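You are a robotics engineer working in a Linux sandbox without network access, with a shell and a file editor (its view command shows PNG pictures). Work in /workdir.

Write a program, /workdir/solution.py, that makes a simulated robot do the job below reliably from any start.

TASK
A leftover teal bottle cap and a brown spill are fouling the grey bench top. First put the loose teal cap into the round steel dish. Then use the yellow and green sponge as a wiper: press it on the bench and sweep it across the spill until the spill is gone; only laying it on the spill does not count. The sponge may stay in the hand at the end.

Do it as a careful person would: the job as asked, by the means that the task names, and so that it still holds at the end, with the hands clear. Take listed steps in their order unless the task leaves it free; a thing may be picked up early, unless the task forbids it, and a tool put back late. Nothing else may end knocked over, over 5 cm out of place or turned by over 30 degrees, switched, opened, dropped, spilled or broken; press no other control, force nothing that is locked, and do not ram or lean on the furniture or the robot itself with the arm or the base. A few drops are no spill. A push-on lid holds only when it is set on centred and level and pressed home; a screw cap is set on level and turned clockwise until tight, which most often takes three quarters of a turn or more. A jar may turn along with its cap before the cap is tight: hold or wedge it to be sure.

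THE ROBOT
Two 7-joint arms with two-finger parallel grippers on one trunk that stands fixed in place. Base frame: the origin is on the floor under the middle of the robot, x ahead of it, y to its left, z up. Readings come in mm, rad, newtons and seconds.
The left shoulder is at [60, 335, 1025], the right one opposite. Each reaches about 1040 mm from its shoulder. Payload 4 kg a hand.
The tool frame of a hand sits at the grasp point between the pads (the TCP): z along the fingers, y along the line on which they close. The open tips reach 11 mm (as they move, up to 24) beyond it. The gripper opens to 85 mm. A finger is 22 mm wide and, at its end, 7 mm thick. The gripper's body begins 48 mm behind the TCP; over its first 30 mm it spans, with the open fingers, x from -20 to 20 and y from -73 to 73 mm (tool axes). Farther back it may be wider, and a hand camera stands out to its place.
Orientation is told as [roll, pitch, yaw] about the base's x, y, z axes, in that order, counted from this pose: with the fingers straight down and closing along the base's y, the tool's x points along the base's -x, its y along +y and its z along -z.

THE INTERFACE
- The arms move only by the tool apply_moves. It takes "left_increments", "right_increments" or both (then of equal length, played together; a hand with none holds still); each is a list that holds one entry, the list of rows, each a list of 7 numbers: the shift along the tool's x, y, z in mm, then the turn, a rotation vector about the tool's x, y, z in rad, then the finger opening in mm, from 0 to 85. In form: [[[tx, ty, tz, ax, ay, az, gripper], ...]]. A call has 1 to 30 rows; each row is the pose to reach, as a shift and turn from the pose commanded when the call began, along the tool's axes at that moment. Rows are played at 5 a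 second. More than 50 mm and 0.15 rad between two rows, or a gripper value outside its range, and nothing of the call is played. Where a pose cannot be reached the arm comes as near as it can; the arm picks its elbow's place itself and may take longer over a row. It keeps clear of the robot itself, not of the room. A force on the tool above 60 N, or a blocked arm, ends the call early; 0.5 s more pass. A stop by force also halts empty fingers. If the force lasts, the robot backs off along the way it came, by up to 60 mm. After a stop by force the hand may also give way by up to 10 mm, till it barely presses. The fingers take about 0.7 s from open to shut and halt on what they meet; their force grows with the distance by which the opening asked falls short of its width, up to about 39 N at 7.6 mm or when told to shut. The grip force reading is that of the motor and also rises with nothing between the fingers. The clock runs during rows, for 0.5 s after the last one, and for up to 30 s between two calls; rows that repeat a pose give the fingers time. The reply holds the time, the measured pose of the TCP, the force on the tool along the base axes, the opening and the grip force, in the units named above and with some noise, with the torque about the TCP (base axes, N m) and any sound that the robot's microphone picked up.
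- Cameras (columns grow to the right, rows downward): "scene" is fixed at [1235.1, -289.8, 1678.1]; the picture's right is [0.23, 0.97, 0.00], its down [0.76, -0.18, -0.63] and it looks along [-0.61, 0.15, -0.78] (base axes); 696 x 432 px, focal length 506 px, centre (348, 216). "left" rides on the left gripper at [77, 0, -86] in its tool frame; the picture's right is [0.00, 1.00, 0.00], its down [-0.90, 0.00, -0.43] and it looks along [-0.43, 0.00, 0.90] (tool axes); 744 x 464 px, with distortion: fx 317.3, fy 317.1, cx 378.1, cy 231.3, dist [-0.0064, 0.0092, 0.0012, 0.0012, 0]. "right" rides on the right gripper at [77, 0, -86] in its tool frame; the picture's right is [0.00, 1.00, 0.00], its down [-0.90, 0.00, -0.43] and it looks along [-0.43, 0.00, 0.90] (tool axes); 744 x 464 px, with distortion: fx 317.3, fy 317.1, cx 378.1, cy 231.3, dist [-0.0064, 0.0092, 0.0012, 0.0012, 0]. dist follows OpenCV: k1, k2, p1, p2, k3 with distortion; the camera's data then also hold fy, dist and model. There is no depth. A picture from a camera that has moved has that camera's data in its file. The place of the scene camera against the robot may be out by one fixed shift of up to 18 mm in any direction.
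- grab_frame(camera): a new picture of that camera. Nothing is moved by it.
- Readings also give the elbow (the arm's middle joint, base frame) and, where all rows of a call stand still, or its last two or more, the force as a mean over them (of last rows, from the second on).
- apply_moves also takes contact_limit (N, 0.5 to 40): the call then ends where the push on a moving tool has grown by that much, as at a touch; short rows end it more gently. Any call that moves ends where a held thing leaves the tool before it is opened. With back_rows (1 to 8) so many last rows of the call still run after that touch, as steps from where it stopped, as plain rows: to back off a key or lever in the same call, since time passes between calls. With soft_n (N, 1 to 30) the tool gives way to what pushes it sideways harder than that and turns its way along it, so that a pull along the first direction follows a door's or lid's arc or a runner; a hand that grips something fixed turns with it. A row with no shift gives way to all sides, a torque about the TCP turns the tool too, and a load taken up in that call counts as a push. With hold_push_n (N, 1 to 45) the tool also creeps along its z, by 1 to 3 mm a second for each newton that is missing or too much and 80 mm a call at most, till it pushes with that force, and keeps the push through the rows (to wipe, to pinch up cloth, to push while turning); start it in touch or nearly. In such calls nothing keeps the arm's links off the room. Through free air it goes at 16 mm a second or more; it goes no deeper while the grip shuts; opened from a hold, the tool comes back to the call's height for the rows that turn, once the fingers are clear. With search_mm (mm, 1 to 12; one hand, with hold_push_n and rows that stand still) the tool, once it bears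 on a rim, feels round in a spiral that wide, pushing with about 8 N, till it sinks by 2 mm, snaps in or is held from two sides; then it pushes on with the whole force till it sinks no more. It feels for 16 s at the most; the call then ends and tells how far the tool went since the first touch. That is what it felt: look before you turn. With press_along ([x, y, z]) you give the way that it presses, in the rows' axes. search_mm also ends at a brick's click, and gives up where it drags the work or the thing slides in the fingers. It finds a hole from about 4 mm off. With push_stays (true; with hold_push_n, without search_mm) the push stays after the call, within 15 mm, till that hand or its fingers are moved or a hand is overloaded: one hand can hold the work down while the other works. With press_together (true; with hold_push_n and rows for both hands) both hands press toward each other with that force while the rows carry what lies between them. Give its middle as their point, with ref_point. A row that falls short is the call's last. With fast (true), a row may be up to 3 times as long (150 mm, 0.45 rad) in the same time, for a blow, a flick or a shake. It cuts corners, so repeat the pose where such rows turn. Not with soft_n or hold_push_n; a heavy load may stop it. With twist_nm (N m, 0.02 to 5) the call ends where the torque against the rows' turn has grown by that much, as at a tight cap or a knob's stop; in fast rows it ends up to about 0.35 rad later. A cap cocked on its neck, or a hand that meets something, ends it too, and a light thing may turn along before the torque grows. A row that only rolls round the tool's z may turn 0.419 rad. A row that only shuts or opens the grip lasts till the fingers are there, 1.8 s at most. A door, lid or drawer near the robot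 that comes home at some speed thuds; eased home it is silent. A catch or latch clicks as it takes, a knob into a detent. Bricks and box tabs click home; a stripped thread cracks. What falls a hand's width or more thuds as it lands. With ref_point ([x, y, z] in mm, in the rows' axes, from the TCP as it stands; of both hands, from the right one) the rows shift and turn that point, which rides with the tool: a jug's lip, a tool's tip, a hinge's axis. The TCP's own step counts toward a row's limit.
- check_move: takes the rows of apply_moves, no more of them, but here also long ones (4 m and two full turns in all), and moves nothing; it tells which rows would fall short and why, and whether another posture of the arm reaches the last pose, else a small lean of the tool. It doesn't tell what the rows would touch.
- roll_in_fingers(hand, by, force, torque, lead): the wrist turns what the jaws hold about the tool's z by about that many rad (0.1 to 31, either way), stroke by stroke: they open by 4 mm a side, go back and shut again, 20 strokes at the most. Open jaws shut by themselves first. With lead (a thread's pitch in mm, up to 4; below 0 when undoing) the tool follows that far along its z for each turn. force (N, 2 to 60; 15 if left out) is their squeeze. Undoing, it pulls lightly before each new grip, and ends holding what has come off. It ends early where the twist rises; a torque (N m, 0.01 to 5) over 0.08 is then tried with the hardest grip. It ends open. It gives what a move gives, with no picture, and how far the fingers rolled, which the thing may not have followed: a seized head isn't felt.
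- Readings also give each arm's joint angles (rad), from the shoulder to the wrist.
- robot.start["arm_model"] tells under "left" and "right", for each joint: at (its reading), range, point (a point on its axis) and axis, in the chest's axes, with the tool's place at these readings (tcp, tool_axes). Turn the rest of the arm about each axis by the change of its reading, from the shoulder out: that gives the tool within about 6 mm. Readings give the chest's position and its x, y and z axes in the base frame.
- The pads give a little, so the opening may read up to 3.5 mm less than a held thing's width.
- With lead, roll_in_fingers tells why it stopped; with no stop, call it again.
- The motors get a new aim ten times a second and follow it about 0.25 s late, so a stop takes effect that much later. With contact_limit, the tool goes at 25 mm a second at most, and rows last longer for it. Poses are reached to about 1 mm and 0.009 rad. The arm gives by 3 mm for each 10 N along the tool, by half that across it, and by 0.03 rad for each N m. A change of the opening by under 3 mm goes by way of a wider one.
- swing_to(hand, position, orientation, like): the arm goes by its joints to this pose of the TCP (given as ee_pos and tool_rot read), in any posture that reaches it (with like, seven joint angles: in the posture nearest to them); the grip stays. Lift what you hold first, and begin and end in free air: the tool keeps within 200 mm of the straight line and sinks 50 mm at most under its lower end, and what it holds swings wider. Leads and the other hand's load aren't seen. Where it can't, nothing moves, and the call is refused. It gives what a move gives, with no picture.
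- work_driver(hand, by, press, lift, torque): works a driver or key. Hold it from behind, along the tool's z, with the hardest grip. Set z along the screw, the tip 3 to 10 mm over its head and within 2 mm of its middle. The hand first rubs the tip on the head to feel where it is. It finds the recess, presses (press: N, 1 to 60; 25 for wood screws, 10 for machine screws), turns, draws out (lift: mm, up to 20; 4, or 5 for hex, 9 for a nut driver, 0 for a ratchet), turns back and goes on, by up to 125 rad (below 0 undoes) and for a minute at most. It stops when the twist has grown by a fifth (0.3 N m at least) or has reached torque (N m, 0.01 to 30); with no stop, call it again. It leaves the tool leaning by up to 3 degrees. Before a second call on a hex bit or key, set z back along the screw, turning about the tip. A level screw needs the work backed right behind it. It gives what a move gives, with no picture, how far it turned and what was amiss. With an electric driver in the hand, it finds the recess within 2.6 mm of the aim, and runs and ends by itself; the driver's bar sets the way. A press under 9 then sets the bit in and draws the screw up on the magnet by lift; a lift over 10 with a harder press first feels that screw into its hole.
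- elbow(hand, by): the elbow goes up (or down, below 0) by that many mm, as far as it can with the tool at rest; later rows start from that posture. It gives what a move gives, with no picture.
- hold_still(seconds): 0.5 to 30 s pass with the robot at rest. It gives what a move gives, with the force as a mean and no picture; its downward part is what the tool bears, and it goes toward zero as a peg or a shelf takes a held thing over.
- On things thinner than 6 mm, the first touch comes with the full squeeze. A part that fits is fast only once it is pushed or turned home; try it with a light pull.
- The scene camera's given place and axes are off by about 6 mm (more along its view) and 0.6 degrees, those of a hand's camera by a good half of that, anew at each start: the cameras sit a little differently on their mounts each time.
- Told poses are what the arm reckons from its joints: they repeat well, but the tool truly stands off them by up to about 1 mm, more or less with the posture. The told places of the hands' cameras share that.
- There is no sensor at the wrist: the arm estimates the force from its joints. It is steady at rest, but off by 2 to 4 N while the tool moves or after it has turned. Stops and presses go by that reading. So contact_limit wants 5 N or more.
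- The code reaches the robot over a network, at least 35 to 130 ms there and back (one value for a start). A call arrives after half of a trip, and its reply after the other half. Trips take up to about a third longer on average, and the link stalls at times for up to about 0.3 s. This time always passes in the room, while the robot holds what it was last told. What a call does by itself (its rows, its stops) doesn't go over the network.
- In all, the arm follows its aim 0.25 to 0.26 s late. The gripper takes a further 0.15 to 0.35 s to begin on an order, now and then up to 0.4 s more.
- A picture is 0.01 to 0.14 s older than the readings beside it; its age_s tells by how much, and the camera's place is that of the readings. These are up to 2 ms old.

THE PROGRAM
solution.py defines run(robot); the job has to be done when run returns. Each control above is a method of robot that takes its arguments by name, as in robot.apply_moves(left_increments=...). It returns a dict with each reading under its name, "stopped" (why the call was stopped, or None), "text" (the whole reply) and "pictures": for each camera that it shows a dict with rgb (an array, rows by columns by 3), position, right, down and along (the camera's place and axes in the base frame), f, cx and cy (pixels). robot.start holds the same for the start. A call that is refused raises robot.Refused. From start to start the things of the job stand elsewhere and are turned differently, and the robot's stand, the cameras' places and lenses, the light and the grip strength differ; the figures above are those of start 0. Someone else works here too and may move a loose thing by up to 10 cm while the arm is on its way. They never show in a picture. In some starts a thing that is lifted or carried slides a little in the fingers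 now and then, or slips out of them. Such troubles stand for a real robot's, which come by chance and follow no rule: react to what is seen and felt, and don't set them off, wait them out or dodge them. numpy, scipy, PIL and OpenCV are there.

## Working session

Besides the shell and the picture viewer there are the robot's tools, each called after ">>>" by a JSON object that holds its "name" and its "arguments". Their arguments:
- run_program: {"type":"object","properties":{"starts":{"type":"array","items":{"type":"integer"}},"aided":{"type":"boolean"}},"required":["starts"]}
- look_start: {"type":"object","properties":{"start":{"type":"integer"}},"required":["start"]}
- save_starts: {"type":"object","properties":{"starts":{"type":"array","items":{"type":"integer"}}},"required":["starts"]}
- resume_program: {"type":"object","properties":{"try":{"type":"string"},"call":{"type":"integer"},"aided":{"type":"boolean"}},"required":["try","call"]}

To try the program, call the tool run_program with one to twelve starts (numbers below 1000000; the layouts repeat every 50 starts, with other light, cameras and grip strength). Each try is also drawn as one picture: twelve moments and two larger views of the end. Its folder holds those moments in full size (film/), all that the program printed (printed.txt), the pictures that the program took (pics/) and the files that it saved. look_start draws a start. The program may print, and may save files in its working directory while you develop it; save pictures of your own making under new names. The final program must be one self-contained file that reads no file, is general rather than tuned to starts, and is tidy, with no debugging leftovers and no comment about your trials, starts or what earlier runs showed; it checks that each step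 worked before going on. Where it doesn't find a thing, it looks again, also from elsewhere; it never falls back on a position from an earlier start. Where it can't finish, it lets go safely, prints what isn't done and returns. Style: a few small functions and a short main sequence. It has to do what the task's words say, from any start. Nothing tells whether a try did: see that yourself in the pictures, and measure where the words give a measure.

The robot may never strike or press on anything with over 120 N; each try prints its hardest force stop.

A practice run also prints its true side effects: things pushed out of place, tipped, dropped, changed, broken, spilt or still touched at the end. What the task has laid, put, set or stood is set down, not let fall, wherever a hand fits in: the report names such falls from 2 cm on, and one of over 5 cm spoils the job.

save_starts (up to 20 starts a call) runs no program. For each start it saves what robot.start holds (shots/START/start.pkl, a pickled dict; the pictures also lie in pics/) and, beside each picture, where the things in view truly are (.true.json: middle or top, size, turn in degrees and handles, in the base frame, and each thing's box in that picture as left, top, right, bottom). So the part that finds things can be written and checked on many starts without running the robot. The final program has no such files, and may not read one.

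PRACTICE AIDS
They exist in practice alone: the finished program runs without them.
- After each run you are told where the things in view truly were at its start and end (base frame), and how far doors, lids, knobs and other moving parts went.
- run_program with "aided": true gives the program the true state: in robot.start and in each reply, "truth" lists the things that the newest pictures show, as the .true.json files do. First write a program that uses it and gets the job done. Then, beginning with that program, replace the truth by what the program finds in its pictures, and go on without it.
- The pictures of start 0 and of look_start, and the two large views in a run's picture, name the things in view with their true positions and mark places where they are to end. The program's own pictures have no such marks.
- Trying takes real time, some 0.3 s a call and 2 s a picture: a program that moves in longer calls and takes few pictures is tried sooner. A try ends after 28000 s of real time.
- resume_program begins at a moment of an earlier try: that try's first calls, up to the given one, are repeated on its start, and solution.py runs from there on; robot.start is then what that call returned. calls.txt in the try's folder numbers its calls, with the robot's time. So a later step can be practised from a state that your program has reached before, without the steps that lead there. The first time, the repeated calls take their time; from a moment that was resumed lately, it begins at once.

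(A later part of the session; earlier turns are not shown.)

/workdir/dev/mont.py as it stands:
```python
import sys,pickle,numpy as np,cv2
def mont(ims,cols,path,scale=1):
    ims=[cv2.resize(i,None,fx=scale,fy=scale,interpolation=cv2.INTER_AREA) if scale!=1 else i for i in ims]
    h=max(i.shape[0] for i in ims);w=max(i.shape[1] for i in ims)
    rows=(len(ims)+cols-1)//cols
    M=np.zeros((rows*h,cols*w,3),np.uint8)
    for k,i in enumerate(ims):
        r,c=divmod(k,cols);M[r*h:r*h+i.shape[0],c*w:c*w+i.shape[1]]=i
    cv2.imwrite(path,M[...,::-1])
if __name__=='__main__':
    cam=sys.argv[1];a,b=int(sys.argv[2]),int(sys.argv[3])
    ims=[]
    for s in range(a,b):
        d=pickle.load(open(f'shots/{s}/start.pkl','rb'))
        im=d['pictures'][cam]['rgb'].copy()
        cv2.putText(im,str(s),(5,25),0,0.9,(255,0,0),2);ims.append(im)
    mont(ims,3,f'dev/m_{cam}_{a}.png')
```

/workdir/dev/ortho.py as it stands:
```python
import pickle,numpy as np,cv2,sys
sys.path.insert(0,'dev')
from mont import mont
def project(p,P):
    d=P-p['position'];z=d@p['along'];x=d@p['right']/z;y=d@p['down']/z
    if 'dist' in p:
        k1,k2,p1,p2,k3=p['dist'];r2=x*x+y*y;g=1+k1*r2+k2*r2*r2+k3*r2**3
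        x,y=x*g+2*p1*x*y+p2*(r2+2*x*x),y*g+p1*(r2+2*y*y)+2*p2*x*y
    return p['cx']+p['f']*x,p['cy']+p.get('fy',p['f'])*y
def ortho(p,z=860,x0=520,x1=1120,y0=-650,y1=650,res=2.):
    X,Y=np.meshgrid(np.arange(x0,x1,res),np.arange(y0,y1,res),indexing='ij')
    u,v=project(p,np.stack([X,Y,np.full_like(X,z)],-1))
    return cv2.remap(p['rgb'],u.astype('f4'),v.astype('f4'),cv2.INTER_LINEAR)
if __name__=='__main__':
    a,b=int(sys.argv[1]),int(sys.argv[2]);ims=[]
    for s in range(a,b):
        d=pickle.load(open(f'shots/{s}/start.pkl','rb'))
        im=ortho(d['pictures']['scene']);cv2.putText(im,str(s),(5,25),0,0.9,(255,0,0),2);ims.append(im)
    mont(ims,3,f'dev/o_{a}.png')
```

View /workdir/dev/o_18.png

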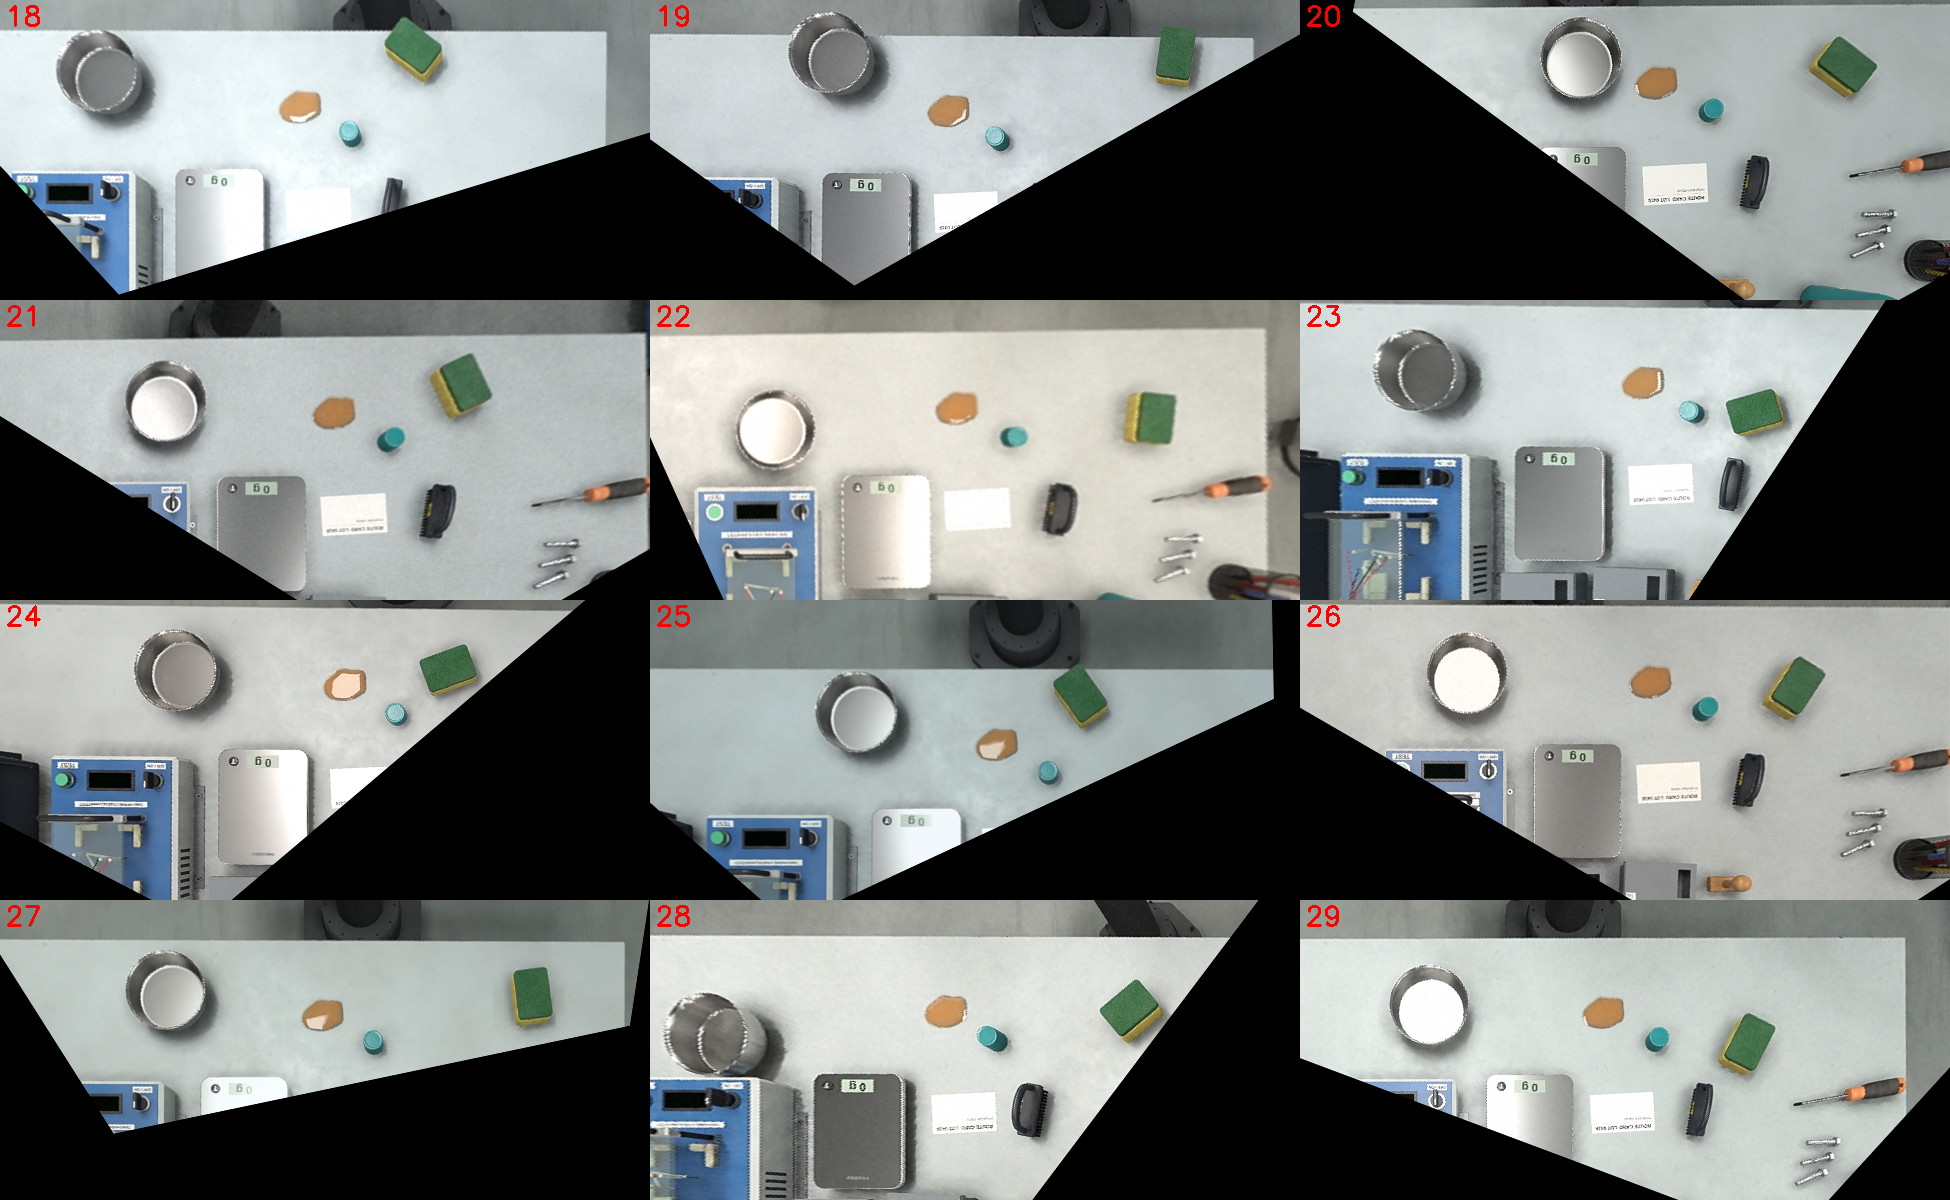

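View /workdir/dev/o_30.png

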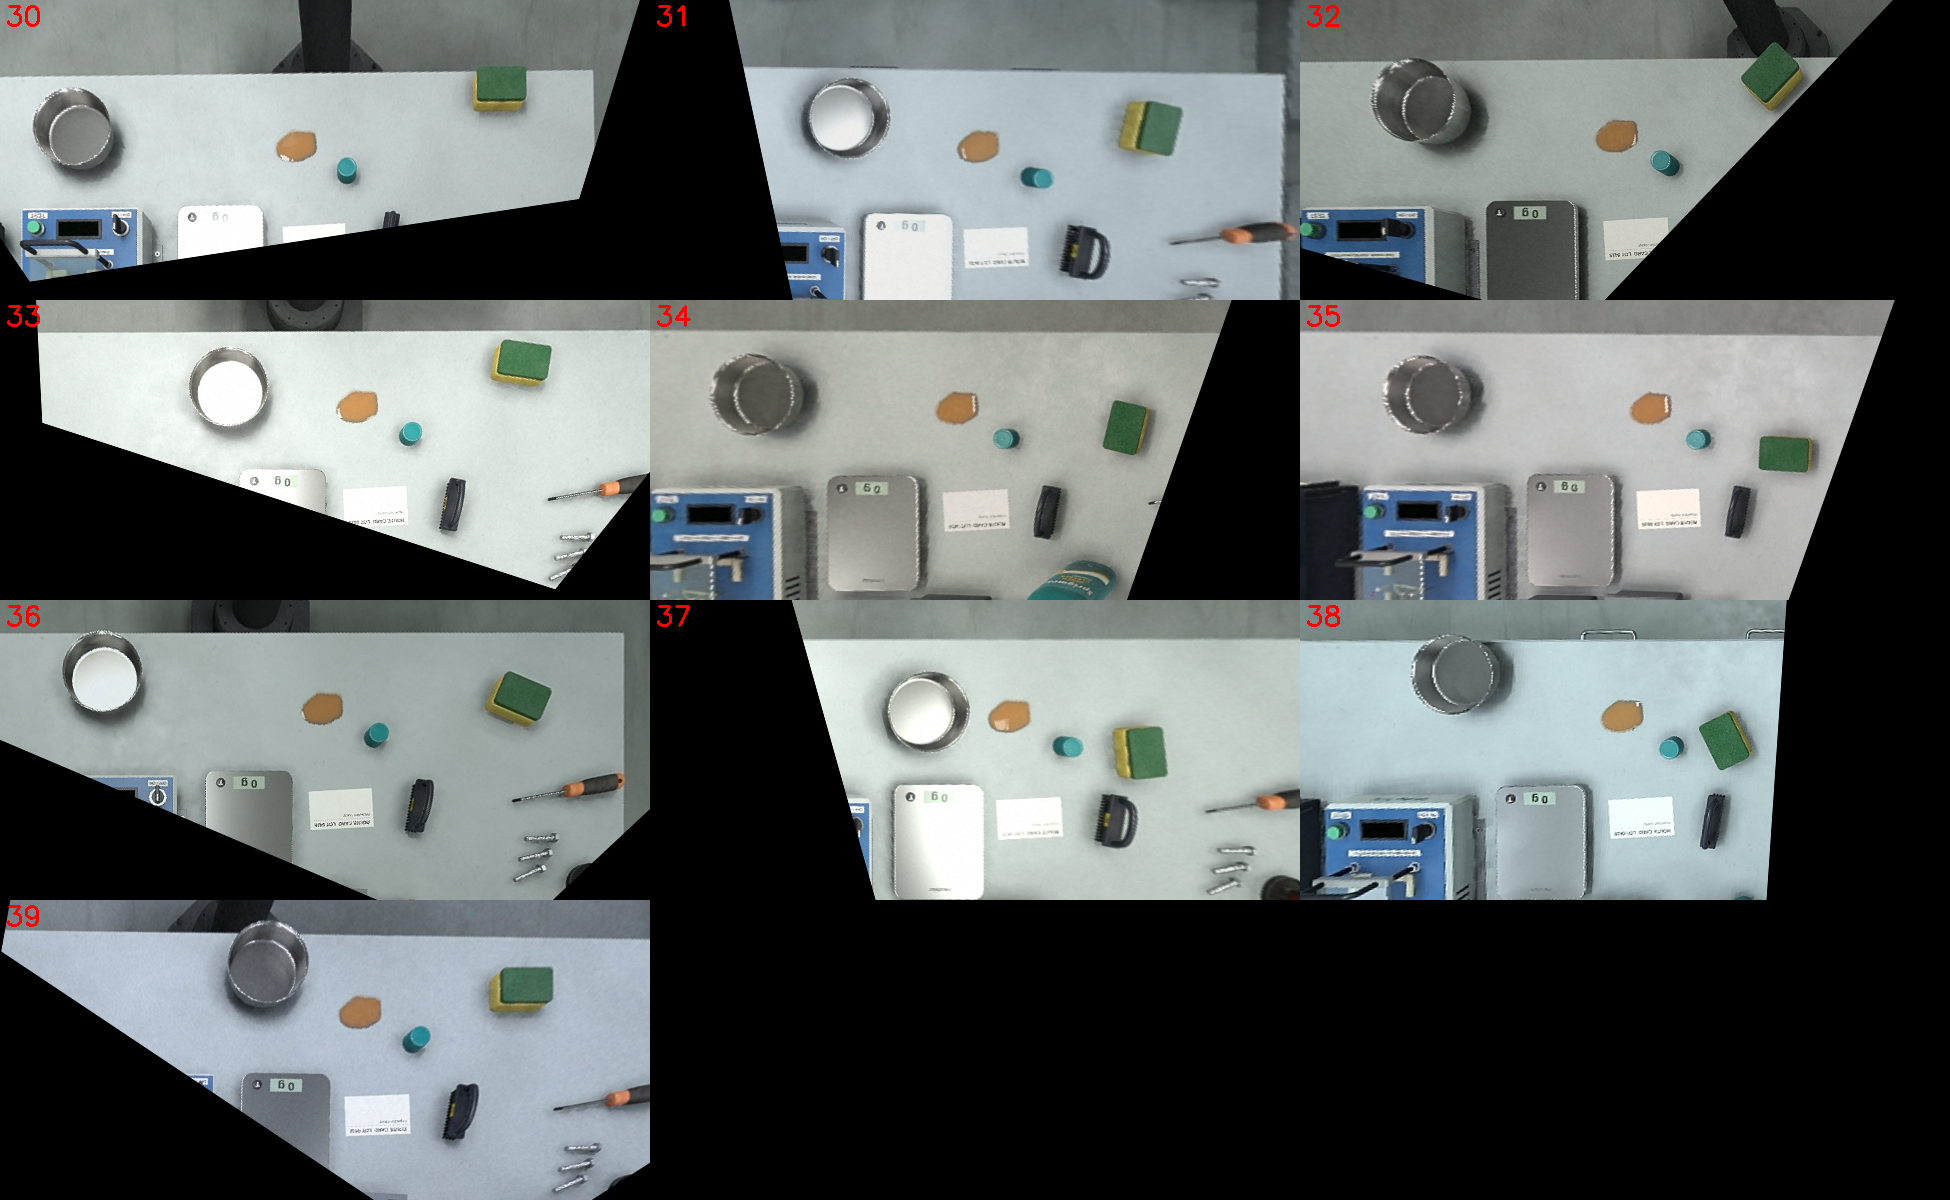

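```bash
cd /workdir; python3 - <<'E'
import pickle,numpy as np,cv2,sys
sys.path.insert(0,'dev')
from mont import mont
from ortho import project
from scipy.spatial.transform import Rotation as Rot
ims=[]
for s,h in [(5,'left'),(8,'left'),(31,'right'),(37,'right'),(38,'left'),(7,'right')]:
    d=pickle.load(open(f'shots/{s}/start.pkl','rb'));p=d['pictures']['scene']
    P=np.array(d[h+'_ee_pos']);u,v=project(p,P+[0,0,90])
    k=4
    M=np.array([[k,0,300-k*u],[0,k,300-k*v]],float)
    im=cv2.warpAffine(p['rgb'],M,(600,600),flags=cv2.INTER_CUBIC)
    im=(255*(im/255.)**0.6).astype('u1')
    for Q,c in [(P,(255,0,0)),(d['pictures'][h]['position'],(0,255,0)),(P+[0,0,48],(255,255,0)),(P+[0,0,142],(255,255,0)),(P+[50,0,142],(0,255,255))]:
        a,b=project(p,Q);cv2.circle(im,(int(300+k*(a-u)),int(300+k*(b-v))),4,c,-1)
    ims.append(im);print(s,d[h+'_tool_rot'],d[h+'_joint angles'])
mont(ims,3,'dev/t.png')
m=d['arm_model']['left'];pt=np.array(m['point'])
print(np.linalg.norm(pt[3]-pt[1]),np.linalg.norm(pt[5]-pt[3]),np.linalg.norm(m['tcp']-pt[5]))
for s in range(40):
    d=pickle.load(open(f'shots/{s}/start.pkl','rb'));print(s,d['left_tool_rot'],d['right_tool_rot'],d['left_joint angles'],d['right_joint angles'],d['chest position'][2]) if s%3==0 else 0
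E
```

```text
5 [0.0, 0.0, 0.0] [0.115, 0.211, -0.36, 1.363, 0.073, 1.58, 2.676]
8 [0.0, 0.0, 0.0] [0.124, 0.241, -0.394, 1.368, 0.093, 1.55, 2.634]
31 [0.0, 0.0, 0.0] [0.6, 0.134, -0.024, 1.281, 0.003, 1.726, 2.519]
37 [0.0, 0.0, -0.001] [0.595, 0.122, -0.023, 1.356, 0.003, 1.665, 2.525]
38 [0.0, 0.0, 0.0] [0.515, 0.096, -0.072, 1.255, 0.007, 1.791, 2.557]
7 [-0.001, 0.0, -0.002] [0.188, 0.106, -0.454, 1.403, 0.047, 1.642, 2.505]
420.78865241353645 314.3659968889765 309.50042003202515
0 [0.0, 0.0, 0.0] [0.0, 0.0, 0.0] [0.073, 0.23, -0.431, 1.403, 0.096, 1.529, 2.642] [-0.386, 0.248, -0.96, 1.393, 0.202, 1.602, 2.588] 1024.7
3 [0.0, 0.0, 0.0] [0.0, 0.002, -0.002] [0.51, 0.021, 0.002, 1.272, 0.0, 1.847, 2.635] [-0.072, 0.3, -0.691, 1.426, 0.19, 1.485, 2.525] 1024.8
6 [0.0, 0.0, 0.0] [0.0, 0.0, 0.0] [0.628, -0.005, 0.131, 1.354, 0.002, 1.792, 2.646] [0.016, 0.342, -0.667, 1.368, 0.209, 1.503, 2.473] 1024.9
9 [0.0, 0.0, 0.0] [0.0, 0.0, 0.0] [-0.229, 0.154, -0.644, 1.37, 0.093, 1.648, 2.738] [0.565, 0.12, -0.054, 1.342, 0.007, 1.681, 2.524] 1024.8
12 [0.0, 0.0, 0.0] [0.002, 0.0, -0.002] [0.12, 0.318, -0.534, 1.216, 0.161, 1.648, 2.524] [-0.517, 0.22, -1.049, 1.358, 0.19, 1.67, 2.639] 1024.7
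15 [0.0, 0.0, 0.0] [0.002, -0.002, -0.002] [0.902, -0.068, 0.41, 1.4, 0.028, 1.805, 2.655] [0.689, 0.22, 0.003, 1.168, -0.002, 1.752, 2.454] 1024.8
18 [0.0, 0.0, -0.002] [0.002, 0.0, 0.0] [-0.037, 0.096, 0.735, 1.337, -0.066, 1.731, -2.382] [-0.866, 0.408, -1.604, 1.532, 0.408, 1.62, 2.421] 1024.9
21 [0.0, 0.0, -0.002] [0.0, 0.0, 0.001] [0.447, 0.082, -0.145, 1.384, 0.012, 1.676, 2.553] [0.518, 0.031, -0.014, 1.381, 0.0, 1.73, 2.609] 1024.8
24 [0.0, 0.0, 0.0] [0.001, -0.002, 0.0] [0.49, 0.086, -0.101, 1.393, 0.009, 1.663, 2.552] [0.611, 0.051, 0.07, 1.328, -0.003, 1.761, 2.601] 1024.8
27 [0.0, 0.0, 0.001] [0.0, 0.0, 0.0] [0.532, 0.021, 0.014, 1.347, 0.0, 1.772, 2.621] [-0.333, 0.288, -0.963, 1.415, 0.236, 1.559, 2.527] 1024.8
30 [-0.002, 0.0, -0.002] [0.002, 0.0, 0.0] [-0.449, 0.326, -1.141, 1.401, 0.295, 1.597, 2.478] [-0.426, 0.218, -0.962, 1.299, 0.18, 1.714, 2.642] 1024.8
33 [-0.002, -0.002, 0.002] [0.0, -0.002, 0.0] [2.278, -0.754, 1.267, 1.45, 0.752, 1.866, 2.292] [0.237, 0.361, -0.438, 1.297, 0.152, 1.515, 2.484] 1025.0
36 [-0.002, -0.003, 0.002] [0.0, 0.0, 0.0] [0.072, 0.113, -0.26, 1.358, 0.03, 1.669, 2.812] [0.572, 0.129, -0.051, 1.288, 0.005, 1.726, 2.52] 1024.8
39 [0.0, 0.0, 0.0] [-0.002, 0.0, 0.0] [0.464, 0.037, -0.077, 1.396, 0.003, 1.709, 2.602] [0.157, 0.346, -0.508, 1.333, 0.166, 1.506, 2.491] 1024.7
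```

View /workdir/dev/t.png

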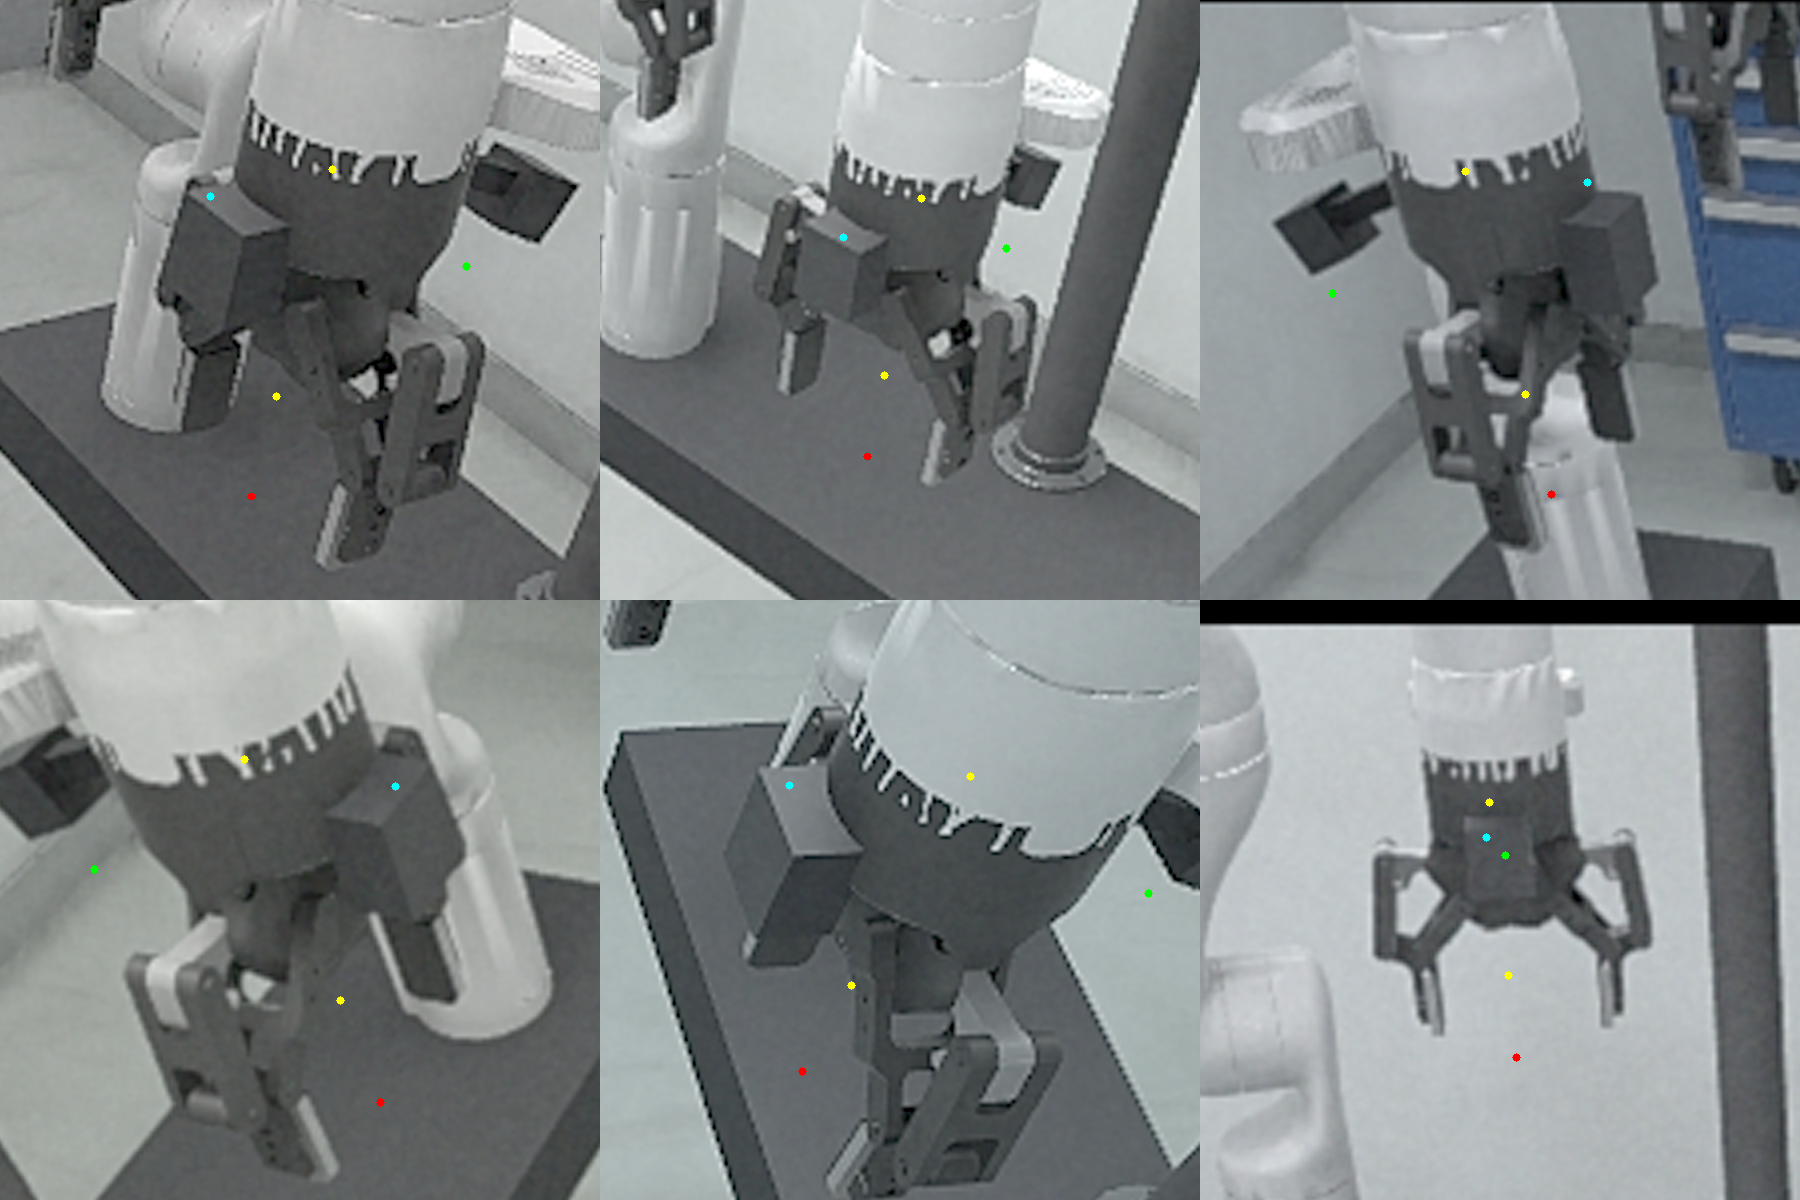

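```bash
cd /workdir; cat > dev/lib0.py <<'E'
import numpy as np, cv2, pickle, time
from scipy.spatial.transform import Rotation as Rot
DOWN=np.diag([-1.,1.,-1.]); UP=np.array([0,0,1.]); Z0=860.
SH={'left':np.array([60.,335,1025]),'right':np.array([60.,-335,1025])}
def frame(az,lean,roll=0.):
    return Rot.from_euler('ZXY',[az,roll,-lean]).as_matrix()@np.diag([1.,-1,-1])
def azim(h,p): return np.arctan2(p[1]-SH[h][1],p[0]-SH[h][0])
def stretch(h,p,R): return np.linalg.norm(p-309.5*R[:,2]-SH[h])
def lean_for(h,p,az,lo=20):
    for d in range(lo,60):
        if stretch(h,p,frame(az,np.radians(d)))<712: break
    return np.radians(d)
class Arm:
    def __init__(s,robot,h):
        s.r=robot;s.h=h;s.grip=85.;s.take(robot.start)
    def take(s,rep,tag=''):
        s.rep=rep;h=s.h
        s.p=np.array(rep[h+'_ee_pos']);s.R=Rot.from_euler('xyz',rep[h+'_tool_rot']).as_matrix()@DOWN
        s.w=rep[h+'_width'];s.F=np.array(rep[h+'_ft_force'])
        print(tag,'t',rep['time'],s.p,'F',s.F,'T',rep[h+'_torque'],'w',s.w,rep[h+'_finger_force'],'q',np.round(rep[h+'_joint angles'],2),rep['stopped'],list(rep.get('pictures',{})))
        return rep
    def swing(s,p,R):
        a=azim(s.h,p)*(1 if s.h=='right' else -1)
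        return s.take(s.r.swing_to(hand=s.h,position=list(p),orientation=list(Rot.from_matrix(R@DOWN).as_euler('xyz')),like=[a,.5,0,1.3,0,.9,0]),'swing')
    def path(s,pts,R=None,step=40,tag='',**kw):
        R=s.R if R is None else R
        rv=Rot.from_matrix(s.R.T@R).as_rotvec();rows=[];a=s.p
        for k,b in enumerate(pts):
            b=np.array(b,float)
            n=int(max(1,np.ceil(np.linalg.norm(b-a)/step),np.ceil(np.linalg.norm(rv)/.13) if k==0 else 0))
            for i in range(1,n+1):
                rows.append([*(s.R.T@(a+(b-a)*i/n-s.p)),*(rv*(i/n if k==0 else 1)),s.grip])
            a=b
        rows=[[float(x) for x in r] for r in rows]
        return s.take(s.r.apply_moves(**{s.h+'_increments':[rows]},**kw),tag)
    def go(s,p,R=None,**kw): return s.path([p],R,**kw)
    def fingers(s,w):
        s.grip=w
        return s.take(s.r.apply_moves(**{s.h+'_increments':[[[0,0,0,0,0,0,w]]*3]}),'grip')
def thing(rep,name):
    return next((t for t in rep['truth'] if name in t['name']),None)
def project(p,P):
    d=P-p['position'];z=d@p['along'];x=d@p['right']/z;y=d@p['down']/z
    return p['cx']+p['f']*x,p['cy']+p.get('fy',p['f'])*y
def spill(p):
    X,Y=np.meshgrid(np.arange(560,900,1.),np.arange(-200,200,1.),indexing='ij')
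    u,v=project(p,np.stack([X,Y,np.full_like(X,Z0)],-1))
    im=cv2.remap(p['rgb'],u.astype('f4'),v.astype('f4'),cv2.INTER_LINEAR).astype(float)
    m=(im[...,0]>1.15*im[...,1])&(im[...,1]>1.1*im[...,2])&(im[...,0]>70)
    if not m.any(): print('no spill');return None
    print('spill',m.sum(),X[m].min(),X[m].max(),Y[m].min(),Y[m].max())
    return np.array([X[m].mean(),Y[m].mean(),Z0])
E
cat dev/lib0.py > solution.py; cat >> solution.py <<'E'
def run(robot):
    np.set_printoptions(precision=1,suppress=True)
    st=robot.start;print(st['truth'])
    A=Arm(robot,'right');B=Arm(robot,'left')
    cap=np.array(thing(st,'lid')['centre']);dish=np.array(thing(st,'dish')['centre']);sp=thing(st,'sponge')
    S=spill(st['pictures']['scene'])
    az=azim('right',cap);g=np.array([*cap[:2],Z0+26]);th=lean_for('right',g,az);R=frame(az,th);print('lean',np.degrees(th))
    A.swing(np.array([520,-200,1080.]),frame(0.3,np.radians(25)))
    g=np.array([*cap[:2],Z0+24])-R[:,2]*4
    A.go(g-R[:,2]*200,R,tag='far');print(A.rep['text'])
    robot.grab_frame(camera='right')
    A.go(g-R[:,2]*100,R,tag='near');r=robot.grab_frame(camera='right');print(r['text'],r.keys())
    t=thing(r,'lid');cap=np.array(t['centre']);g=np.array([*cap[:2],Z0+26])-R[:,2]*8*[1,1,0]
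    A.grip=65
    A.go(g+UP*15,R,tag='pre')
    A.go(g-UP*20,R,step=5,contact_limit=8,tag='touch');print(A.rep['text'])
    A.go(A.p+UP*9,R,tag='up')
    A.fingers(0);robot.grab_frame(camera='right')
    g=A.p.copy()
    A.go(g+UP*60,R,tag='lift')
    az=azim('right',dish);R2=frame(az,min(th,np.radians(30)))
    d=np.array([*dish[:2],g[2]+60])
    A.go(d,R2,tag='over dish');r=robot.grab_frame(camera='right');robot.grab_frame(camera='scene')
    t=thing(r,'dish');d[:2]=t['centre'][:2]
    A.go(d-UP*40,R2,tag='lower')
    A.go(d-UP*70,R2,step=5,contact_limit=6,tag='set');print(A.rep['text'])
    A.fingers(60)
    A.go(A.p+UP*80,tag='away');robot.grab_frame(camera='right')
    A.go([480,-330,1080],frame(0,np.radians(25)),tag='park')
    r=robot.grab_frame(camera='scene');sp=thing(r,'sponge')
    B.swing(np.array([520,300,1080.]),frame(0,np.radians(25)))
    for k in range(2):
        c=np.array(sp['corners']);e=max([c[1]-c[0],c[2]-c[1]],key=lambda v:np.linalg.norm(v[:2]));g=np.array([*sp['centre'][:2],Z0+30])
        az=np.arctan2(e[1],e[0]);az=(az-azim('left',g)+np.pi/2)%np.pi-np.pi/2+azim('left',g)
        R=frame(az,np.radians(33));print('stretch',stretch('left',g,R))
        g-=R[:,2]*10*[1,1,0]
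        if k==0:
            B.go(g-R[:,2]*120,R,tag='look');r=robot.grab_frame(camera='left');sp=thing(r,'sponge')
    B.go(g+UP*35,R,tag='pre');B.go(g,R,step=10,contact_limit=10,tag='down')
    B.fingers(0);robot.grab_frame(camera='left')
    B.go(g+UP*50,R,tag='lift');r=robot.grab_frame(camera='left');print(thing(r,'sponge'))
    az=azim('left',S);R=frame(az,np.radians(33));u=np.array([np.cos(az),np.sin(az),0]);v=np.array([-u[1],u[0],0])
    a=S+v*80-u*5+UP*30
    B.go(a+UP*50,R,tag='over');robot.grab_frame(camera='left')
    B.go(a-UP*15,R,step=5,contact_limit=8,tag='touch')
    for k in range(3):
        B.go(B.p+v*(160 if k%2 else -160),R,step=12,hold_push_n=10,press_along=list(B.R.T@-UP),tag='wipe');print(B.rep['text'])
        r=robot.grab_frame(camera='left');print(thing(r,'sponge'));r=robot.grab_frame(camera='scene');spill(r['pictures']['scene'])
    B.go(B.p+UP*70-u*70,R,tag='lift');robot.grab_frame(camera='left');robot.grab_frame(camera='scene')
E
```

```text
(no output)
```

>>> {"name": "run_program", "arguments": {"starts": [0], "aided": true}}

```text
start 0: the program ran to its end; ended at 66 s after 45 calls; force stops 0; side effects: none; picture: runs/003_start0/film.png
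truly, at the start (base frame, mm): lid middle [810.0, 50.0, 872.0], turned -90.0 degrees; steel parts dish middle [823.0, -390.0, 881.0], turned -99.0 degrees; sponge middle [678.0, 58.0, 876.0]
truly, at the end (base frame, mm): lid middle [827.0, -390.0, 886.0], turned -121.0 degrees; steel parts dish middle [823.0, -390.0, 881.0], turned -99.0 degrees; sponge middle [635.0, -78.0, 923.0]; middle bench drawer middle [712.0, -160.0, 693.0], slid to 0.0 (shut 0.0, open 220.0); route card middle [950.0, -15.0, 860.0], turned -87.0 degrees; bench scale tare button middle [904.0, -255.0, 879.0], slid to -0.0 (shut 0.0, open 2.0); antistatic brush middle [950.0, 130.0, 889.0], turned -10.0 degrees; bench scale middle [990.0, -200.0, 869.0], turned -90.0 degrees; left bench drawer middle [712.0, 220.0, 693.0], slid to 0.0 (shut 0.0, open 220.0); tester power switch middle [945.0, -375.0, 927.0], turned to 0.0 degrees (shut 0.0, open 90.0)
truly, parts that move: middle bench drawer slides from 0 (shut) to 220 (open) mm: 0 at the start, 0 to 0 on the way, 0 at the end; bench scale tare button slides from 0 (shut) to 2 (open) mm: -0 at the start, -0 to -0 on the way, -0 at the end; left bench drawer slides from 0 (shut) to 220 (open) mm: 0 at the start, 0 to 0 on the way, 0 at the end; tester power switch turns from 0 (shut) to 90 (open) degrees: 0 at the start, 0 to 0 on the way, 0 at the end; green test button slides from 0 (shut) to 4 (open) mm: -0 at the start, -0 to -0 on the way, -0 at the end; tester lid turns from 0 (shut) to 100 (open) degrees: 0 at the start, 0 to 0 on the way, 0 at the end
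orners': [[751.0, -92.0, 883.0], [681.0, -49.0, 874.0], [654.0, -82.0, 872.0], [721.0, -139.0, 887.0]], 'top_z': 910.0}
spill 2145 634.0 768.0 -124.0 -32.0
wipe t 61.1 [759.4  36.7 901.5] F [-5.1 -4.3 10.8] T [-0.35, -0.32, 0.05] w 4.0 28.4 q [ 0.   1.  -0.8  1.2  0.8  0.7 -0.4] None []
time: 61.1
left_ee_pos: [759.4, 36.7, 901.5]
left_tool_rot: [0.031, 0.574, 2.649]
left_ft_force: [-5.1, -4.3, 10.8]
left_torque: [-0.35, -0.32, 0.05]
left_width: 4.0
left_finger_force: 28.4
left_joint angles: [0.009, 0.976, -0.77, 1.187, 0.85, 0.667, -0.379]
left_elbow: [405.9, 334.0, 1264.0]
right_ee_pos: [480.3, -329.8, 1080.2]
right_tool_rot: [0.002, 0.436, 3.142]
right_ft_force: [-1.2, -0.6, 0.1]
right_torque: [-0.04, -0.09, -0.15]
right_width: 60.5
right_finger_force: 0.0
right_joint angles: [-0.201, -0.026, -0.194, 1.869, -0.007, 0.86, 0.009]
right_elbow: [46.8, -333.0, 1445.0]
left joints allow a turn about the tool's z of: [3.491, -3.84]
chest position: [-0.4, -0.2, 1024.7]
chest axes: [[1.0, 0.0, 0.0003], [0.0, 1.0, 0.0001], [-0.0003, -0.0001, 1.0]]
{'name': 'sponge', 'centre': [762.0, 18.0, 880.0], 'corners': [[813.0, 20.0, 885.0], [730.0, 59.0, 878.0], [714.0, 24.0, 870.0], [789.0, -20.0, 878.0]], 'top_z': 913.0}
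spill 2032 681.0 790.0 -63.0 59.0
wipe t 64.6 [687.9 -95.6 902.6] F [0.4 3.3 5.2] T [-0.06, -0.35, -0.03] w 4.0 28.6 q [ 0.4  0.9 -0.6  1.2  0.9  0.7 -0.7] None []
time: 64.6
left_ee_pos: [687.9, -95.6, 902.6]
left_tool_rot: [-0.026, 0.569, 2.632]
left_ft_force: [0.4, 3.3, 5.2]
left_torque: [-0.06, -0.35, -0.03]
left_width: 4.0
left_finger_force: 28.6
left_joint angles: [0.361, 0.922, -0.585, 1.183, 0.901, 0.702, -0.695]
left_elbow: [374.1, 218.1, 1282.1]
right_ee_pos: [480.5, -329.6, 1080.1]
right_tool_rot: [0.002, 0.436, 3.142]
right_ft_force: [-1.5, -1.0, 0.4]
right_torque: [0.11, -0.23, -0.01]
right_width: 60.5
right_finger_force: 0.0
right_joint angles: [-0.201, -0.026, -0.194, 1.869, -0.007, 0.86, 0.009]
right_elbow: [46.8, -333.0, 1445.0]
left joints allow a turn about the tool's z of: [3.84, -3.491]
chest position: [-0.3, 0.0, 1024.7]
chest axes: [[1.0, 0.0, 0.0002], [0.0, 1.0, -0.0001], [-0.0002, 0.0001, 1.0]]
{'name': 'sponge', 'centre': [709.0, -79.0, 880.0], 'corners': [[762.0, -72.0, 886.0], [686.0, -34.0, 887.0], [655.0, -89.0, 884.0], [737.0, -122.0, 890.0]], 'top_z': 913.0}
spill 4427 628.0 768.0 -97.0 -17.0
lift t 66.1 [624.4 -63.4 966.5] F [ 0.3  0.2 -1.4] T [-0.07, 0.03, -0.13] w 3.6 27.6 q [ 0.3  0.7 -0.6  1.4  0.8  0.7 -0.7] None []
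```

```bash
cd /workdir; ls runs/003_start0 runs/003_start0/pics | head -70; grep -v -E '^(left_|right_|chest|time)' runs/003_start0/printed.txt | cut -c1-260
```

```text
runs/003_start0:
calls.txt
film
film.png
pics
printed.txt
solution.py

runs/003_start0/pics:
000_left.json
000_left.png
000_right.json
000_right.png
000_scene.json
000_scene.png
004_right.json
004_right.png
006_right.json
006_right.png
012_right.json
012_right.png
016_right.json
016_right.png
017_scene.json
017_scene.png
023_right.json
023_right.png
025_scene.json
025_scene.png
029_left.json
029_left.png
034_left.json
034_left.png
037_left.json
037_left.png
039_left.json
039_left.png
043_left.json
043_left.png
044_scene.json
044_scene.png
046_left.json
046_left.png
047_scene.json
047_scene.png
049_left.json
049_left.png
050_scene.json
050_scene.png
052_left.json
052_left.png
053_scene.json
053_scene.png
[{'name': 'lid', 'centre': [810.0, 50.0, 872.0], 'size': [40.0, 40.0, 24.0], 'yaw': -90.0, 'tilt': 0, 'foot_top_z': [860.0, 884.0]}, {'name': 'steel parts dish', 'centre': [823.0, -390.0, 881.0], 'size': [150.0, 146.0, 42.0], 'yaw': -99.0, 'tilt': 0, 'foot_top
 t 0.0 [ 411.9 -203.9 1135.8] F [0. 0. 0.] T [0.0, 0.0, 0.0] w 85.2 0.1 q [-0.4  0.2 -1.   1.4  0.2  1.6  2.6] None ['scene', 'right', 'left']
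 t 0.0 [ 426.  173. 1113.] F [0. 0. 0.] T [0.0, 0.0, 0.0] w 85.2 0.1 q [ 0.1  0.2 -0.4  1.4  0.1  1.5  2.6] None ['scene', 'right', 'left']
spill 4568 614.0 764.0 -81.0 103.0
lean 28.0
swing t 8.4 [ 520.1 -199.5 1080. ] F [ 0.4 -2.3 -2.6] T [0.19, 0.28, 0.31] w 85.2 0.0 q [ 0.   0.1 -0.3  1.7  0.   0.9 -0. ] None []
far t 10.5 [ 724.2    6.  1063.8] F [ 0.9 -1.7 -2.7] T [0.12, 0.39, 0.35] w 85.2 0.3 q [ 0.4  0.8 -0.3  0.8  0.2  1.1 -0.1] None []
right joints allow a turn about the tool's z of: [3.316, -3.316]
near t 11.8 [766.9  28.7 978.4] F [ 0.2 -2.1 -2.1] T [0.26, 0.13, 0.3] w 85.2 0.6 q [ 0.4  0.9 -0.2  0.8  0.2  1.  -0.1] None []
taken dict_keys(['stopped', 'text', 'taken', 'truth', 'pictures'])
pre t 13.0 [806.7  49.2 901.6] F [ 0.5 -2.4 -2.9] T [0.34, 0.37, 0.33] w 65.3 0.3 q [ 0.4  1.1 -0.2  0.6  0.2  1.  -0.1] None []
touch t 15.0 [807.   47.4 880.4] F [0.5 0.3 2.3] T [-0.13, -0.19, -0.07] w 65.3 0.2 q [ 0.4  1.1 -0.2  0.6  0.2  0.9 -0.1] stopped in row 7 (right hand): the force on the tool changed by as much as was asked; the commanded pose now lies on the row's line, as f
right joints allow a turn about the tool's z of: [3.142, -3.316]
stopped in row 7 (right hand): the force on the tool changed by as much as was asked; the commanded pose now lies on the row's line, as far along as the tool got
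up t 15.8 [806.1  48.  889.6] F [1. 0. 0.] T [0.1, 0.04, -0.02] w 65.3 0.0 q [ 0.4  1.1 -0.2  0.6  0.2  1.  -0.1] None []
grip t 17.5 [806.4  47.8 889.8] F [1.  0.3 2.3] T [-0.05, -0.14, 0.11] w 39.6 38.3 q [ 0.4  1.1 -0.2  0.6  0.2  0.9 -0.1] None []
lift t 18.5 [806.1  47.5 948.8] F [1.  0.9 0.3] T [-0.18, -0.19, -0.07] w 39.6 39.0 q [ 0.4  1.1 -0.2  0.4  0.2  1.1 -0. ] None []
over dish t 21.4 [ 823.4 -389.6  951.8] F [0.2 0.6 0.7] T [-0.11, 0.09, -0.13] w 39.6 37.9 q [-0.1  0.9 -0.1  1.   0.1  0.8 -0.1] None []
lower t 22.5 [ 823.2 -390.3  910.1] F [1.3 0.7 1.4] T [-0.03, 0.09, -0.02] w 39.6 38.1 q [-0.1  0.9 -0.1  1.   0.1  0.7 -0.1] None []
set t 23.9 [ 823.9 -390.   903.9] F [-0.6 -0.4  0.7] T [-0.16, 0.02, 0.03] w 39.6 38.7 q [-0.1  0.9 -0.1  1.   0.1  0.7 -0.1] stopped in row 5 (right hand): the force on the tool changed by as much as was asked; the commanded pose now lies on the row's line, a
right joints allow a turn about the tool's z of: [3.491, -3.491]
stopped in row 5 (right hand): the force on the tool changed by as much as was asked; the commanded pose now lies on the row's line, as far along as the tool got
grip t 25.7 [ 823.  -389.6  903.9] F [-0.6 -0.4  0.2] T [-0.17, -0.03, 0.08] w 60.5 0.1 q [-0.1  0.9 -0.1  1.1  0.1  0.7 -0.1] None []
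away t 26.7 [ 822.6 -389.8  983.8] F [-0.7  0.8 -0.6] T [-0.24, -0.18, -0.23] w 60.5 0.0 q [-0.1  0.8 -0.1  0.9  0.1  0.9 -0.1] None []
park t 29.4 [ 479.7 -329.5 1080.2] F [0.  0.3 0.8] T [-0.15, 0.02, -0.04] w 60.5 0.0 q [-0.2 -0.  -0.2  1.9 -0.   0.9  0. ] None []
swing t 38.3 [ 519.6  299.7 1079.6] F [-2.9  1.4 -1.5] T [-0.13, -0.57, 0.14] w 85.2 0.0 q [-0.2  0.1 -0.3  1.8  0.1  0.9 -0.1] None []
stretch 543.4149399875514
look t 41.0 [609.5  58.8 992.6] F [-0.3  4.8 -0.7] T [-0.52, -0.24, -0.23] w 85.2 0.1 q [ 0.4  0.5 -0.3  1.6  0.8  0.8 -1.1] None []
stretch 543.4149399875514
pre t 43.0 [672.2  56.9 925. ] F [-2.9  3.  -1.6] T [-0.29, -0.56, -0.03] w 85.2 0.1 q [ 0.4  0.7 -0.3  1.5  0.8  0.7 -1.2] None []
down t 44.9 [672.2  57.6 890.1] F [-0.5  0.   1. ] T [-0.04, -0.1, 0.06] w 85.2 0.0 q [ 0.4  0.7 -0.2  1.5  0.9  0.6 -1.2] None []
grip t 49.0 [672.4  56.4 896.9] F [-1.2  0.4  7.6] T [-0.07, 0.02, -0.11] w 15.6 36.8 q [ 0.4  0.7 -0.2  1.5  0.9  0.6 -1.2] None []
lift t 50.0 [672.9  59.1 933. ] F [-0.4 -0.7 -1.3] T [0.1, -0.15, -0.12] w 9.2 11.2 q [ 0.4  0.7 -0.3  1.5  0.8  0.7 -1.1] None []
{'name': 'sponge', 'centre': [686.0, 57.0, 901.0], 'corners': [[725.0, 89.0, 908.0], [652.0, 92.0, 888.0], [642.0, 36.0, 904.0], [725.0, 24.0, 897.0]], 'top_z': 932.0}
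over t 51.4 [761.   43.7 940.3] F [1.5 0.  0.7] T [-0.08, 0.27, -0.13] w 4.8 28.9 q [-0.   0.9 -0.9  1.1  0.9  0.8 -0.4] None []
touch t 54.1 [763.3  43.7 910.6] F [ 1.3 -0.8  4.2] T [0.02, -0.01, -0.06] w 4.8 29.2 q [-0.   1.  -0.8  1.2  0.9  0.7 -0.4] stopped in row 10 (left hand): the force on the tool changed by as much as was asked; the commanded pose now lies on the row's line, as
wipe t 57.6 [690.1 -90.7 906.7] F [1.6 5.9 9.5] T [0.13, -0.35, -0.02] w 4.8 28.9 q [ 0.3  0.9 -0.6  1.2  1.   0.7 -0.7] None []
left joints allow a turn about the tool's z of: [3.84, -3.491]
{'name': 'sponge', 'centre': [703.0, -92.0, 880.0], 'corners': [[751.0, -92.0, 883.0], [681.0, -49.0, 874.0], [654.0, -82.0, 872.0], [721.0, -139.0, 887.0]], 'top_z': 910.0}
spill 2145 634.0 768.0 -124.0 -32.0
wipe t 61.1 [759.4  36.7 901.5] F [-5.1 -4.3 10.8] T [-0.35, -0.32, 0.05] w 4.0 28.4 q [ 0.   1.  -0.8  1.2  0.8  0.7 -0.4] None []
left joints allow a turn about the tool's z of: [3.491, -3.84]
{'name': 'sponge', 'centre': [762.0, 18.0, 880.0], 'corners': [[813.0, 20.0, 885.0], [730.0, 59.0, 878.0], [714.0, 24.0, 870.0], [789.0, -20.0, 878.0]], 'top_z': 913.0}
spill 2032 681.0 790.0 -63.0 59.0
wipe t 64.6 [687.9 -95.6 902.6] F [0.4 3.3 5.2] T [-0.06, -0.35, -0.03] w 4.0 28.6 q [ 0.4  0.9 -0.6  1.2  0.9  0.7 -0.7] None []
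left joints allow a turn about the tool's z of: [3.84, -3.491]
{'name': 'sponge', 'centre': [709.0, -79.0, 880.0], 'corners': [[762.0, -72.0, 886.0], [686.0, -34.0, 887.0], [655.0, -89.0, 884.0], [737.0, -122.0, 890.0]], 'top_z': 913.0}
spill 4427 628.0 768.0 -97.0 -17.0
lift t 66.1 [624.4 -63.4 966.5] F [ 0.3  0.2 -1.4] T [-0.07, 0.03, -0.13] w 3.6 27.6 q [ 0.3  0.7 -0.6  1.4  0.8  0.7 -0.7] None []
```

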